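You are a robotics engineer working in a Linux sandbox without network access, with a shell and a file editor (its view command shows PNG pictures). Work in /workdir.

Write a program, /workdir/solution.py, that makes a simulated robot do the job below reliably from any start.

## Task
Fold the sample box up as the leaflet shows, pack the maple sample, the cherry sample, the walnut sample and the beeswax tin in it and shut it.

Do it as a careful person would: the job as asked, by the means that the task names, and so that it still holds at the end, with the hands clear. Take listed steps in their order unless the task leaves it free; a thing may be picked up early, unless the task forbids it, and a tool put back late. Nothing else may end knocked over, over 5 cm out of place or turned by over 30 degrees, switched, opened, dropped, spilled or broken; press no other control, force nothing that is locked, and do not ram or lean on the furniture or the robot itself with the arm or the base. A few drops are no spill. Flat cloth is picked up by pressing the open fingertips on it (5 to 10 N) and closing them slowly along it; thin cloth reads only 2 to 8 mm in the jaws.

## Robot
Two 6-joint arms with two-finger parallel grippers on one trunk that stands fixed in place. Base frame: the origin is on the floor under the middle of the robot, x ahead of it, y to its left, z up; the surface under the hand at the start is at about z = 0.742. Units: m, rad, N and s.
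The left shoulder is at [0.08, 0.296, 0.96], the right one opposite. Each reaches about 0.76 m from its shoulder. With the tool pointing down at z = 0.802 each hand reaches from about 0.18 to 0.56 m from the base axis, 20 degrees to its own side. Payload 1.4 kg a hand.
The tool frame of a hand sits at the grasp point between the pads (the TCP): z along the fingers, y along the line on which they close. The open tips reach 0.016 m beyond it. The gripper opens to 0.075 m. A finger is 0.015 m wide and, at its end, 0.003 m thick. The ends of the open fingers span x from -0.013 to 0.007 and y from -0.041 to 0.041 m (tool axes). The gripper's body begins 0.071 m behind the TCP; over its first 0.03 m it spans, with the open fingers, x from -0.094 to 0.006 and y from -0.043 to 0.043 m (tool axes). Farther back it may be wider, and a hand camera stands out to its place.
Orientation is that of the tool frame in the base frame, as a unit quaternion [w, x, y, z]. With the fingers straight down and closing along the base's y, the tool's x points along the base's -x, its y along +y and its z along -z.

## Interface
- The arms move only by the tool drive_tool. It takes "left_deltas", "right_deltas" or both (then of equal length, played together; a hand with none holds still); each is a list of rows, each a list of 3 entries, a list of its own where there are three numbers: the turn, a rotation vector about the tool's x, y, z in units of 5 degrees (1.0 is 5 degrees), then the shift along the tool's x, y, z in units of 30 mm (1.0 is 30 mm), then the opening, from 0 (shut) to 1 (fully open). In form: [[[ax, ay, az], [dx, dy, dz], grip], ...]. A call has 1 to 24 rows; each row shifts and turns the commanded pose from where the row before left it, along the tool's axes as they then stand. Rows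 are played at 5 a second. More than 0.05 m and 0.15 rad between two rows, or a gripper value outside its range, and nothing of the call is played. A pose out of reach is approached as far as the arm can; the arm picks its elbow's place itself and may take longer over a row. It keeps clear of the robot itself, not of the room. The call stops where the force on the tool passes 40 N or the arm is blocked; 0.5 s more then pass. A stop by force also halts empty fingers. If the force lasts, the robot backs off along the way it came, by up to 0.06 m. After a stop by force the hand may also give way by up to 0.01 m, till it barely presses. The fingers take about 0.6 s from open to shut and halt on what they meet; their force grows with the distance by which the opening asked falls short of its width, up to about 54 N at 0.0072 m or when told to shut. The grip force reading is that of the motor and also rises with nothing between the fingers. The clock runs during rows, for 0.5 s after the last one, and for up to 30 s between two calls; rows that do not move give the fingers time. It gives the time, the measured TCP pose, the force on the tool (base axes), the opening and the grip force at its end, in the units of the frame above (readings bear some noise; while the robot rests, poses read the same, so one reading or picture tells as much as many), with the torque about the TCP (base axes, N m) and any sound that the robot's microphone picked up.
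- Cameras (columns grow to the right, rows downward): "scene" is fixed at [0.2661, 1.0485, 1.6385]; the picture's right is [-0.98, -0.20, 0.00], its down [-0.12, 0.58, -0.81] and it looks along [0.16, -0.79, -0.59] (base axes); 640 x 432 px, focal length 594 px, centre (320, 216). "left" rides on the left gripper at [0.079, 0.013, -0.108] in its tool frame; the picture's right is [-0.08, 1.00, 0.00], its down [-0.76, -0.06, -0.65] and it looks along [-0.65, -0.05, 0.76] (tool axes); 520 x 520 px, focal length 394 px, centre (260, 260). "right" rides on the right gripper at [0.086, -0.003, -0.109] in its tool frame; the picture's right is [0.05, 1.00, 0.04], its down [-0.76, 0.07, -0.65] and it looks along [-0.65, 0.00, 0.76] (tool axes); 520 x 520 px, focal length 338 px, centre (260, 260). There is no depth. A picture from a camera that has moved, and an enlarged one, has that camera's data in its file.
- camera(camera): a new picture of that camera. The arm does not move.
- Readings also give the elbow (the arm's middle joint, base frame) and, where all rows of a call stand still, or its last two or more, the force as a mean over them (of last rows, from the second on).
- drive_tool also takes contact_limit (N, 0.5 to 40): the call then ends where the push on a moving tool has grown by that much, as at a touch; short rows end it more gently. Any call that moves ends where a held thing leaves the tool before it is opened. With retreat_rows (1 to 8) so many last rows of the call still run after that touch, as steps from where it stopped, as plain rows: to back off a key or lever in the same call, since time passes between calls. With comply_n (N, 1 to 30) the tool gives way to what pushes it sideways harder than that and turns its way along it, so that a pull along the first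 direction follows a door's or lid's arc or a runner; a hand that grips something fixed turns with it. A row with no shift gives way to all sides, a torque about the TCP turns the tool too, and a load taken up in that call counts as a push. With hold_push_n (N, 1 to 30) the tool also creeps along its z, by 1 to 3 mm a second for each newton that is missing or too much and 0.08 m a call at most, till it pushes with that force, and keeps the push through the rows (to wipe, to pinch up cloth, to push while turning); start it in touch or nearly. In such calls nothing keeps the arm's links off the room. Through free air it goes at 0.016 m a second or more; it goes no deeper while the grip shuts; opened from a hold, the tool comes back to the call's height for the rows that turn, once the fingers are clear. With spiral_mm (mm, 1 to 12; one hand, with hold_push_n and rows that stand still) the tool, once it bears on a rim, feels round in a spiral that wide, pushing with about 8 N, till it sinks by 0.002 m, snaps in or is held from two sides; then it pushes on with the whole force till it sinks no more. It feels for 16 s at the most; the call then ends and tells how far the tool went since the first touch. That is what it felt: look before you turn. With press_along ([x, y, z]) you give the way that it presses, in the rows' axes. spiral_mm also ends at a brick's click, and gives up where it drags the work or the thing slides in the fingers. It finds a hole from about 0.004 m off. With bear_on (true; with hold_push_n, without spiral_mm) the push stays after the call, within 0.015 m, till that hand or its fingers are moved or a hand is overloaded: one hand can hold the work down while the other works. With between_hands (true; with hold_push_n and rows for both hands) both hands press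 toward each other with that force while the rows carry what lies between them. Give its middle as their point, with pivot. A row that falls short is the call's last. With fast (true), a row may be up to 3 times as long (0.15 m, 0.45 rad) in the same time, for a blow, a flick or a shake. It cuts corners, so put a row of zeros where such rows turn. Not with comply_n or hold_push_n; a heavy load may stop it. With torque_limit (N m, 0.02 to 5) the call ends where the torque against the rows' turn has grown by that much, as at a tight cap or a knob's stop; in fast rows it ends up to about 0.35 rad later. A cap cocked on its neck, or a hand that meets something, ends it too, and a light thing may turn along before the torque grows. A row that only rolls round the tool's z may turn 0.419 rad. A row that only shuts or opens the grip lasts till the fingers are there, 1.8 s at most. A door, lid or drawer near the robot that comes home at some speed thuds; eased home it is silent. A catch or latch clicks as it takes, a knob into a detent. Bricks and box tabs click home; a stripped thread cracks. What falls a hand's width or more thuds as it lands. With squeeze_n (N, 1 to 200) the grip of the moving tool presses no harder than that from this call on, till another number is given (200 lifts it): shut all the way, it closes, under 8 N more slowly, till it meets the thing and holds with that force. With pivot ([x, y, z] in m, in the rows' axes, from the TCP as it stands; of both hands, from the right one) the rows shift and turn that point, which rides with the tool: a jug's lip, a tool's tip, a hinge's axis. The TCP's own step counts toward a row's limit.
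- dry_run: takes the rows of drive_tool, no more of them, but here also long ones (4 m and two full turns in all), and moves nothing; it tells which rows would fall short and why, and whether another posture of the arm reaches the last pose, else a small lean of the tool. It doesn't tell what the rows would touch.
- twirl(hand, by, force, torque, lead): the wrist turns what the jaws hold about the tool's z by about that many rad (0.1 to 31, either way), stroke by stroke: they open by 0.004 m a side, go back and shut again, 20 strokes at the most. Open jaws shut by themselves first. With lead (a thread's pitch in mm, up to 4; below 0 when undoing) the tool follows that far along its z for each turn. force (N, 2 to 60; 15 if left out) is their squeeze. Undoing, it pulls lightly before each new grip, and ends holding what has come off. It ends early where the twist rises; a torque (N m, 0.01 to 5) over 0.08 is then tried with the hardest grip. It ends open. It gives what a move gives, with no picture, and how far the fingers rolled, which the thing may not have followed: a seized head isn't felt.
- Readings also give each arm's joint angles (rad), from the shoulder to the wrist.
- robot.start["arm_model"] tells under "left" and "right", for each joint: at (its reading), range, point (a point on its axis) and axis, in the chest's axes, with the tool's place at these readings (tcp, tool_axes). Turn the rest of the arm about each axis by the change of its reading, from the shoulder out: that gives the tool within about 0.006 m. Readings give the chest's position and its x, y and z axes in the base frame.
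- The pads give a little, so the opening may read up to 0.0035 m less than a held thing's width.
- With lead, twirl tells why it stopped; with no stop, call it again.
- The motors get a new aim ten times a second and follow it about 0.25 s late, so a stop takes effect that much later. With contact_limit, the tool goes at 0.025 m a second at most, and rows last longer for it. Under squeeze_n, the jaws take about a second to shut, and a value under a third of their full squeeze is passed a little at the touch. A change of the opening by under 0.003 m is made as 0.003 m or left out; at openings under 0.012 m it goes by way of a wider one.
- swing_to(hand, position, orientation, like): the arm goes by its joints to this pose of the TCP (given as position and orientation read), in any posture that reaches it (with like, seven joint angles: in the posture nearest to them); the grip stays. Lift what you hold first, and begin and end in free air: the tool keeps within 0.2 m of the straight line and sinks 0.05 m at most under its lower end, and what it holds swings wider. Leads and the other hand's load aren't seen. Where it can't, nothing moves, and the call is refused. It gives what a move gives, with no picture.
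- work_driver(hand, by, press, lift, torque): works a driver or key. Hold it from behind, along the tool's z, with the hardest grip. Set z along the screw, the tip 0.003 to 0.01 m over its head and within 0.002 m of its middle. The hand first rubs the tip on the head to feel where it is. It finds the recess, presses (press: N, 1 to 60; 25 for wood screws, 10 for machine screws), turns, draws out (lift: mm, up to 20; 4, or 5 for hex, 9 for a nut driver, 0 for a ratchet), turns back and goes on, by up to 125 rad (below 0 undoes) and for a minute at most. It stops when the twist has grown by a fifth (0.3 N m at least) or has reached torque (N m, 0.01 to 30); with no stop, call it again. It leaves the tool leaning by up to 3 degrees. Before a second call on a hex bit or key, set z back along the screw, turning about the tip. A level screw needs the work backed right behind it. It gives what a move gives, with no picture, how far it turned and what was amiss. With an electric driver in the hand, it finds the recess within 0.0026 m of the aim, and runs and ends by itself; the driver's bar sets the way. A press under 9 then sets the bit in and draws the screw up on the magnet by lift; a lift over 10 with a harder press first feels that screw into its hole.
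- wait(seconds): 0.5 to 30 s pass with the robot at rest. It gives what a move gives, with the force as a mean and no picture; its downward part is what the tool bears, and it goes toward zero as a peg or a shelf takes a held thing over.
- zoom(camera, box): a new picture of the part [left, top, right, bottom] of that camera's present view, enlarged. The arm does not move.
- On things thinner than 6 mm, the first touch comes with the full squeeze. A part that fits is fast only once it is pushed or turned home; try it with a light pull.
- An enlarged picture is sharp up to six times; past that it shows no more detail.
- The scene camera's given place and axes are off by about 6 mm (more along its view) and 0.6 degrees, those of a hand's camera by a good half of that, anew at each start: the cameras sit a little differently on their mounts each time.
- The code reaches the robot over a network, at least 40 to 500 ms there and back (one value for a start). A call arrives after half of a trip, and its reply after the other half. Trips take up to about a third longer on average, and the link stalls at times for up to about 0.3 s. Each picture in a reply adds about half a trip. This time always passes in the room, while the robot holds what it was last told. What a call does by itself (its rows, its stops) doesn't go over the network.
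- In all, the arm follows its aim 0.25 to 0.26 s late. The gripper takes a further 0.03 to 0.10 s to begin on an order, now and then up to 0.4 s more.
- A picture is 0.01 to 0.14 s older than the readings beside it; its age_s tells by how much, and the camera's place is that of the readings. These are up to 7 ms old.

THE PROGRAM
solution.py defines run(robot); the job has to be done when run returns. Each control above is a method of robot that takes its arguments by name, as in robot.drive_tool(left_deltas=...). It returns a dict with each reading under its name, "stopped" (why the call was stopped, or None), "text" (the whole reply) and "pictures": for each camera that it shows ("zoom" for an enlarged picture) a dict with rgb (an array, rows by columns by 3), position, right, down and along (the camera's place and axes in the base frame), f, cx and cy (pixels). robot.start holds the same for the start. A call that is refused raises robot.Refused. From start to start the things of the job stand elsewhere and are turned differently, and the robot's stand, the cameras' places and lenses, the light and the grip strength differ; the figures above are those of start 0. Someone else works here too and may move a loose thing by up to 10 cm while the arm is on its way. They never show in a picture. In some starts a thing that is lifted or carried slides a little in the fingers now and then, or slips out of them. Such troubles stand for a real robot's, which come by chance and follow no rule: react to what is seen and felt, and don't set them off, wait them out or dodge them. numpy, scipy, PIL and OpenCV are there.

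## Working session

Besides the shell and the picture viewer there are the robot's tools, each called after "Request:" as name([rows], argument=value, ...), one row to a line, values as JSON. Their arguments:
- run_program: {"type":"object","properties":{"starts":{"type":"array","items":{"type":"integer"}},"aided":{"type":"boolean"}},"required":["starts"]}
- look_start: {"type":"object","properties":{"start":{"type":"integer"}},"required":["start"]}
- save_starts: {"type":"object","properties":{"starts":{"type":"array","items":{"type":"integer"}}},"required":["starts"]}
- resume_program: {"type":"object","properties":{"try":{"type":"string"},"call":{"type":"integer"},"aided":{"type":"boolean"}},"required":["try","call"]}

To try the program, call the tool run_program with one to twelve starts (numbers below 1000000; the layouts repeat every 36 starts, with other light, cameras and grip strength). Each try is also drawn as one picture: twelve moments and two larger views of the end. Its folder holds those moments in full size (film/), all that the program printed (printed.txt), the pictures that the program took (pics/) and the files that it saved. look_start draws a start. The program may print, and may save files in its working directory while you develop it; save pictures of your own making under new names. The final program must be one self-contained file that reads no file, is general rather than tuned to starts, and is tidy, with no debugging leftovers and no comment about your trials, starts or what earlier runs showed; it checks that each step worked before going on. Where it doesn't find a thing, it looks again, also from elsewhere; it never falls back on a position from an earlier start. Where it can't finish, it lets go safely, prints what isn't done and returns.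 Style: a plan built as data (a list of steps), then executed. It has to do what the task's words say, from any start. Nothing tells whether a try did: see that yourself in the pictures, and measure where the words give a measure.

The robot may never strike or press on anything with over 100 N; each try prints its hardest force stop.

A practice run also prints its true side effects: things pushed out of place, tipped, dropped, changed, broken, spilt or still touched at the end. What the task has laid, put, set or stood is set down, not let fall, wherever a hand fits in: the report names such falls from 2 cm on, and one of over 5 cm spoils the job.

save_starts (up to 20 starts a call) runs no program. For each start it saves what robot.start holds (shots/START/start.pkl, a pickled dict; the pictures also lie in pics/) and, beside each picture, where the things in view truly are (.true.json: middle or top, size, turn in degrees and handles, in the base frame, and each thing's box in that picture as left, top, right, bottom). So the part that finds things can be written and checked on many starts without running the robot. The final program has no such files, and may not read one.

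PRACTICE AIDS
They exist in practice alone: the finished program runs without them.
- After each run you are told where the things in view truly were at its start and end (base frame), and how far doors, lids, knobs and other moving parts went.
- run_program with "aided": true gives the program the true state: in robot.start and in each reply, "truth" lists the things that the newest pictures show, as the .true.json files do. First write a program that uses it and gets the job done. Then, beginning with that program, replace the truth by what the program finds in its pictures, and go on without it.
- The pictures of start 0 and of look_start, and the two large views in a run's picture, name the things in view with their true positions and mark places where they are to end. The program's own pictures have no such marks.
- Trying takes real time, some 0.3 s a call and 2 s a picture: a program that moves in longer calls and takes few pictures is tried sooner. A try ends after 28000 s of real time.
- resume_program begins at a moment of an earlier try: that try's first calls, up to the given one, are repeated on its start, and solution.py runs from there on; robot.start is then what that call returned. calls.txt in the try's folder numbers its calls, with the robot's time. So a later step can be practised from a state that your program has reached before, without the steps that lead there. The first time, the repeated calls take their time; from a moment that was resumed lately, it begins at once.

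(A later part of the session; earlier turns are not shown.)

```bash
cd /workdir && grep -n "heard" runs/119*/printed.txt | cut -c1-150; ./seg 119_39 7.5 7.6 | sed -E 's/(lbe|rbe|lfe|rfe)=[-.0-9]* //g' | tail -14; grep -il "click" runs/119_start39/* 2>/dev/null; ./seg 119_43 19.1 19.2 | sed -E 's/(lbe|rbe|lfe|rfe|fw|iw|wt|rs|ls)=[-.0-9]* //g' | head -60
```

```text
runs/119_start39/printed.txt:225:   [383] heard: click, click
runs/119_start43/printed.txt:205:   [349] heard: click, click
 up [-78. 50.5] g60.2 [ 0.7 3.1 -11.6] fw=90.5 iw=94.3 ls=90.1 rs=90.1 wt=84.8 tilt 0
 [-45.9 59. ] g66.2 [ 0.1 0.1 -1.3] fw=89.5 iw=94.3 ls=90.1 rs=90.1 wt=84.9 tilt 0
 [-42.9 42.9] g66.2 [ 0.2 -0.5 -0.3] fw=89.5 iw=94.3 ls=90.1 rs=90.1 wt=84.9 tilt 0
 [-46.1 21.2] g66.2 [-0.5 -0.4 0.4] fw=89.5 iw=94.3 ls=90.1 rs=90.1 wt=84.9 tilt 0
 down [-59.5 1.7] g26.6 [ 0.2 -0.1 -0.4] fw=89.5 iw=94.3 ls=90.1 rs=90.1 wt=84.9 tilt 0
 shut [-72.5 3.7] g8.6 [-0.3 1.2 4. ] fw=89.6 iw=95.2 ls=90.1 rs=90.1 wt=85.4 tilt 0
 locked 0 [-75.7 102. ] g0.0 [-0.2 0.2 0.4] fw=89.5 iw=84.8 ls=90.1 rs=90.1 wt=94.4 tilt 0
 [397] watch fw=91(89.5)[6/6] wt=34(94.4)[0/0] iw=106(84.8)[2/26] fit 267/326 moved [-2. -2.] 0.3 err [-6. -3. 2.] tilt 0
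 [397] watch fw=38(89.5)[0/0] wt=64(94.4)[0/25] iw=74(84.8)[28/30] nfe=81(89.6)[3/10] fit 291/359 moved [-1. -0.] 0.3 err [-5. -1. 2.] tilt 0
Trouble at the step 'roll the front wall over the ears and lock it': the front wall doesn't stay rolled.
 TROUBLE at call 397 roll_front>check_roll fw=89.5 iw=84.8 ls=90.1 rs=90.1 wt=94.4 tilt 0
 right cost 22 room 1.00 at (164 -20 180) lean 28 z (-47 -5) q (64 -3 116 55 115 25) q3>116 
 [409] watch fw=38(89.5)[6/17] wt=61(94.4)[0/52] iw=71(84.8)[58/145] nfe=80(89.6)[10/31] ffe=78(89.6)[8/32] fit 525/816 moved [ 1. -1.] -0.0 err [-4. -2. 2.] tilt 0
MOVE 7.6 haul front call 409
runs/119_start39/ck_m0.0.pkl
runs/119_start39/ck_m1.0.pkl
runs/119_start39/ck_m2.0.pkl
runs/119_start39/ck_m3.0.pkl
runs/119_start39/ck_m4.1.pkl
runs/119_start39/ck_m4.2.pkl
runs/119_start39/ck_m5.0.pkl
runs/119_start39/ck_m5.1.pkl
runs/119_start39/ck_m5.2.pkl
runs/119_start39/ck_m6.1.pkl
runs/119_start39/ck_m6.2.pkl
runs/119_start39/ck_m7.1.pkl
runs/119_start39/ck_m7.10.pkl
runs/119_start39/ck_t7.11.pkl
runs/119_start39/ck_t7.2.pkl
runs/119_start39/ck_t7.5.pkl
runs/119_start39/ck_t7.8.pkl
runs/119_start39/log.pkl
runs/119_start39/printed.txt
runs/119_start39/solution.py
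MOVE 19.1 tuck_flap call 654
 work cost 0 room 1.00 at (0 283 19) lean 50 z (-0 -77) q (-23 52 83 68 45 -35) q3>83 
 hold cost 0 room 1.00 at (0 -76 55) lean 45 z (0 71) q (5 31 105 38 45 10) q3>95 apart 53 total 0 
 [661] watch flap=35(44.6)[52/126] fit 596/796 moved [ 1. -0.] 0.1 err [-6. -1. 3.] tilt 0
 3.5 l aim [ 0. -85. 62.] is [ -0.7 -88.8 59.4] F [ 1.9 -3.7 0.1] push [0. 3. 0.1] g0.0
 r aim [-0. 27.1 76.9] is [-0.2 25. 76.7] F [-1. 3.6 4.7] push [ 0.1 -1.5 -3. ] g70.6
 [668] lid: bw=90.5 lid=64.9 lf=59.6 tilt 0
 3.5 l aim [ 0. -70. 58.] is [ -0.7 -79. 51.8] F [ 2.3 -7. -0.4] push [0.1 4.6 1.1] g0.0
 r aim [-0. 27.1 76.9] is [-0.2 25.1 77.4] F [-0.7 4.5 6.8] push [ 0. -2.4 -4. ] g70.6
 [670] lid: bw=90.5 lid=64.2 lf=79 tilt 0
 5.0 l aim [ 0. -70. 58.] is [ -0.4 -78.3 52.1] F [ 1.3 -8.2 -1.7] push [0.1 5.9 1.2] g0.0
 r aim [-0. 27.1 76.9] is [ 0.1 24.9 77.5] F [0.6 6.4 6.5] push [-0. -3.8 -4. ] g70.3
 [672] lid: bw=90.5 lid=64.2 lf=79.8 tilt 0
 6.5 l aim [ 0. -70. 58.] is [ -0.6 -78. 52. ] F [ 2.9 -10.8 -0.9] push [-0. 7.5 1.1] g0.0
 r aim [-0. 27.1 76.9] is [ 0.3 24.9 77.4] F [2.3 7.5 5.9] push [ 0. -5.3 -3.9] g70.3
 [674] lid: bw=90.5 lid=64.2 lf=80 tilt 0
 8.0 l aim [ 0. -70. 58.] is [ -0.5 -78. 52.1] F [ 1.5 -10.3 -1.3] push [-0. 9. 1.1] g0.0
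 r aim [-0. 27.1 76.9] is [ 0.1 24.5 77.8] F [-4.7 6.2 4.1] push [ 0.1 -6.7 -3.9] g70.3
 [676] lid: bw=90.5 lid=64.2 lf=80.1 tilt 0
 9.5 l aim [ 0. -70. 58.] is [ -0.6 -77.9 52.2] F [ 2.4 -12.7 -1.7] push [-0. 10.4 1.1] g0.0
 r aim [-0. 27.1 76.9] is [ 0.3 24.4 77.4] F [ 0.9 10. 6.4] push [-0.1 -8.3 -3.9] g70.3
 [678] lid: bw=90.5 lid=64.1 lf=80.2 tilt 0
 11.0 l aim [ 0. -70. 58.] is [ -0.5 -77.7 52.2] F [ 3. -15. -0.7] push [-0. 11.9 1.1] g0.0
 r aim [-0. 27.1 76.9] is [ 0.3 24.6 77.4] F [ 2.8 10.3 6.2] push [-0.1 -9.9 -3.9] g70.3
 [680] lid: bw=90.5 lid=64.2 lf=80.4 tilt 0
 12.5 l aim [ 0. -70. 58.] is [ -0.5 -77.6 52.2] F [ 6.2 -14.6 0.3] push [-0.1 13.4 1. ] g0.0
 r aim [-0. 27.1 76.9] is [ 0.2 24.5 77.5] F [ 1. 10.9 6.1] push [ -0. -11.3 -3.8] g70.3
 [682] lid: bw=90.5 lid=64.2 lf=80.5 tilt 0
 14.0 l aim [ 0. -70. 58.] is [ -2.1 -50.6 64.7] F [ 1.3 -12.7 -0.3] push [-0.5 10.4 -0.2] g0.0
 r aim [-0. 27.1 76.9] is [ 0.3 18.5 84.7] F [ 0.4 14.5 7.3] push [ -0.1 -12. -5. ] g69.9
 [684] lid: bw=90.5 lid=56.7 lf=123.3 tilt 0
 14.0 l aim [ 40. -69. 58.] is [ 1.2 -53.2 61.9] F [-10.3 -13.4 -6.4] push [3.8 9.7 1.1] g0.0
 r aim [-0. 26.7 60.2] is [ 3.5 16.1 80.6] F [ 0.1 14.7 23.6] push [ -1.4 -14.7 -19.7] g71.0
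 [686] lid: bw=87.5 lid=61.7 lf=123.1 tilt 0
Trouble at the step 'shut the lid': the flap doesn't go in.
 TROUBLE at call 686 tuck_flap>guide_flap bw=87.5 lid=61.7 lf=123.1 tilt 0
 left cost 26 room 1.00 at (60 -41 172) lean 20 z (-23 26) q (43 15 101 44 88 -2) q3>101 
 [698] watch bw=46(87.6)[16/27] lid=95(92.6)[0/5] flap=79(87.2)[2/47] nwing=103(91.5)[8/19] fit 135/230 moved [-3. 21.] 2.7 err [ 1. -1. 3.] tilt 0
 [698] watch bw=86(87.6)[44/49] lid=92(92.6)[55/58] flap=69(87.2)[16/16] fit 238/266 moved [-4. 23.] 2.9 err [0. 1. 3.] tilt 0
MOVE 19.2 haul back call 698
```

```bash
cd /workdir && wc -l src/*.py && cat mk && cat src/plan.py
```

```text
    85 src/arm.py
   236 src/carton.py
   104 src/dev.py
    60 src/dev0.py
   529 src/fold.py
     4 src/head.py
   158 src/items.py
   273 src/job.py
    88 src/job0.py
   156 src/kin.py
   225 src/pack.py
    93 src/plan.py
   286 src/rig.py
   205 src/see.py
   216 src/shut.py
   110 src/space.py
   158 src/survey.py
  2986 total
#!/bin/bash
cd /workdir/src; cat head.py $(cat ORDER) dev.py ../exp/$1.py > ../solution.py; date; [ -n "$2" ] && python3 ../tools/dry.py $3
true


# ---------------------------------------------------------------- the plan

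def spots(nearers, lidwards, best, per_cm=2.5):
    """Places on the box (cost, mm nearer, mm lidward), dearer with their distance from the best one."""
    return [(per_cm * np.hypot(u - best[0], v - best[1]) / 10, u, v) for u in nearers for v in lidwards]


def walls(names, alongs, best):
    """Places at which to clasp these walls, in mm along them."""
    across = {"near side": 96.5, "far side": -96.5, "front wall": -78, "flap": 285.5}
    return {name: [(abs(along - best) / 10, *((across[name], along) if name in SIDES else (along, across[name])))
                   for along in alongs] for name in names}


SIDES = ("near side", "far side")
LAGS = (0, 0.3, 0.6, 0.9)
FRONT_WALL = walls(["front wall"], (-30, 0, 30), 0)
ON_BASE = spots((-35, 0, 35), (15, 40, 60), (0, 0))
ON_LID = spots((-35, 0, 35), (155, 175, 200), (0, 210))
ALONG_MIDDLE = spots((0,), (50, 110, 160, 210), (0, 50), 0.4)
ALONG_SIDE = spots((0,), (-68, -45, -20), (0, 0), 1.5)
ALONG_WING = spots((0,), (235, 252), (0, 225), 1.5)
ALONG_FLAP = spots((-40, 0, 40), (300,), (0, 300), 1.5)

NEAR_SIDE = walls(["near side"], (-62, -40, -20), 0)
TO_FRONT, TO_BACK = (Job.haul, "front", NEAR_SIDE), (Job.haul, "back", FRONT_WALL)
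ABOUT_FRONT, ABOUT_BACK = (*TO_FRONT, 0.022), (*TO_BACK, 0.022)

# Each step: what it does, then its moves, each a method with its arguments. A move whose work is done already is passed over.
PLAN = [
    ("find the blank and the things to pack", (Job.look_around,)),
    ("set the things to pack aside", (Job.clear_bench,)),
    ("bring the blank within reach", (Job.slide, "first")),
    ("measure the arms against the blank", (Job.recalibrate,)),
    ("fold up the near side",
     (Job.slide, "first"),
     (Job.prise, "near side", spots((0,), (45, 64), (0, 50), 1), spots((0,), (-68, -50), (0, -50), 1)),
     (Job.fold, "front", "near side", ALONG_SIDE, ON_BASE, 157, 78)),
    ("fold up the far side",
     TO_FRONT,
     (Job.lever, "front", "far side", spots((-120, -128), (30, 50, 68), (-110, 30), 3), NEAR_SIDE, 46, LAGS),
     (Job.fold, "front", "far side", ALONG_SIDE, ON_BASE, 166, 84),
     (Job.fold, "front", "near side", ALONG_SIDE, ON_BASE, 160, 84)),
    ("turn in the front ears",
     ABOUT_FRONT,
     (Job.tuck, "front", "far front ear", ALONG_MIDDLE),
     (Job.tuck, "front", "near front ear", ALONG_MIDDLE)),
    ("roll the front wall over the ears and lock it",
     ABOUT_FRONT,
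     (Job.lever, "lid", "wall top", spots((-40, 0, 40), (-127,), (0, -127), 1), walls(SIDES, (0, 20, 40, 62), 20), 50, LAGS),
     (Job.roll_front, ON_BASE)),
    ("turn in the back ears",
     TO_BACK,
     (Job.nip, "far back ear", walls(["near side", "front wall"], (-45, -20), 0)),
     (Job.nip, "near back ear", walls(["far side", "front wall"], (-45, -20), 0))),
    ("start the flap's crease",
     ABOUT_BACK,
     (Job.lever, "front", "flap", spots((-40, 0, 40), (304, 312), (0, 300), 1), walls(SIDES, (-30, 0, 30, 55), 30), 42, LAGS)),
    ("start the near wing's crease",
     (Job.haul, "wing", FRONT_WALL),
     (Job.lever, "front", "near wing", spots((114, 122), (200, 225, 250), (105, 215), 2),
      walls(["far side", "front wall"], (-30, 0, 30), 0), 46)),
    ("start the far wing's crease",
     ABOUT_BACK,
     (Job.lever, "front", "far wing", spots((-114, -122), (200, 225, 250), (-105, 215), 2),
      walls(["near side", "front wall"], (0, 30, 60), 20), 43)),
    ("fold up the back wall", TO_BACK, (Job.raise_back, FRONT_WALL)),
    ("fold in the wings and the flap",
     ABOUT_BACK,
     (Job.lay_back, FRONT_WALL),
     (Job.fold, "lid", "near wing", ALONG_WING, ON_LID, 177, 88, 96),
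     (Job.fold, "lid", "far wing", ALONG_WING, ON_LID, 177, 88, 96),
     (Job.fold, "lid", "flap", ALONG_FLAP, ON_LID, 88, 37)),
    ("lift the lid off the table", TO_BACK, (Job.hoist, "back wall", ON_BASE, walls(["flap"], (-30, 0, 30), 0), 46)),
    ("pack the maple sample", ABOUT_BACK, (Job.pack, "maple sample")),
    ("pack the cherry sample", ABOUT_BACK, (Job.pack, "cherry sample"), (Job.close_ranks,)),
    ("pack the walnut sample", ABOUT_BACK, (Job.pack, "walnut sample")),
    ("pack the beeswax tin", ABOUT_BACK, (Job.pack, "beeswax tin")),
    ("shut the lid", ABOUT_BACK, (Job.tuck_flap,), (Job.press_lid,)),
]


def run(robot):
    job = Job(robot)
    for number, (words, *moves) in enumerate(PLAN):
        if not job.carry_out(words, moves):
            print("Not done: " + "; ".join(step[0] for step in PLAN[number:]) + ".")
            break
    else:
        print("The box is folded, packed and shut.")
    job.carry_out("take the hands away", [(Job.back_off,)])
```

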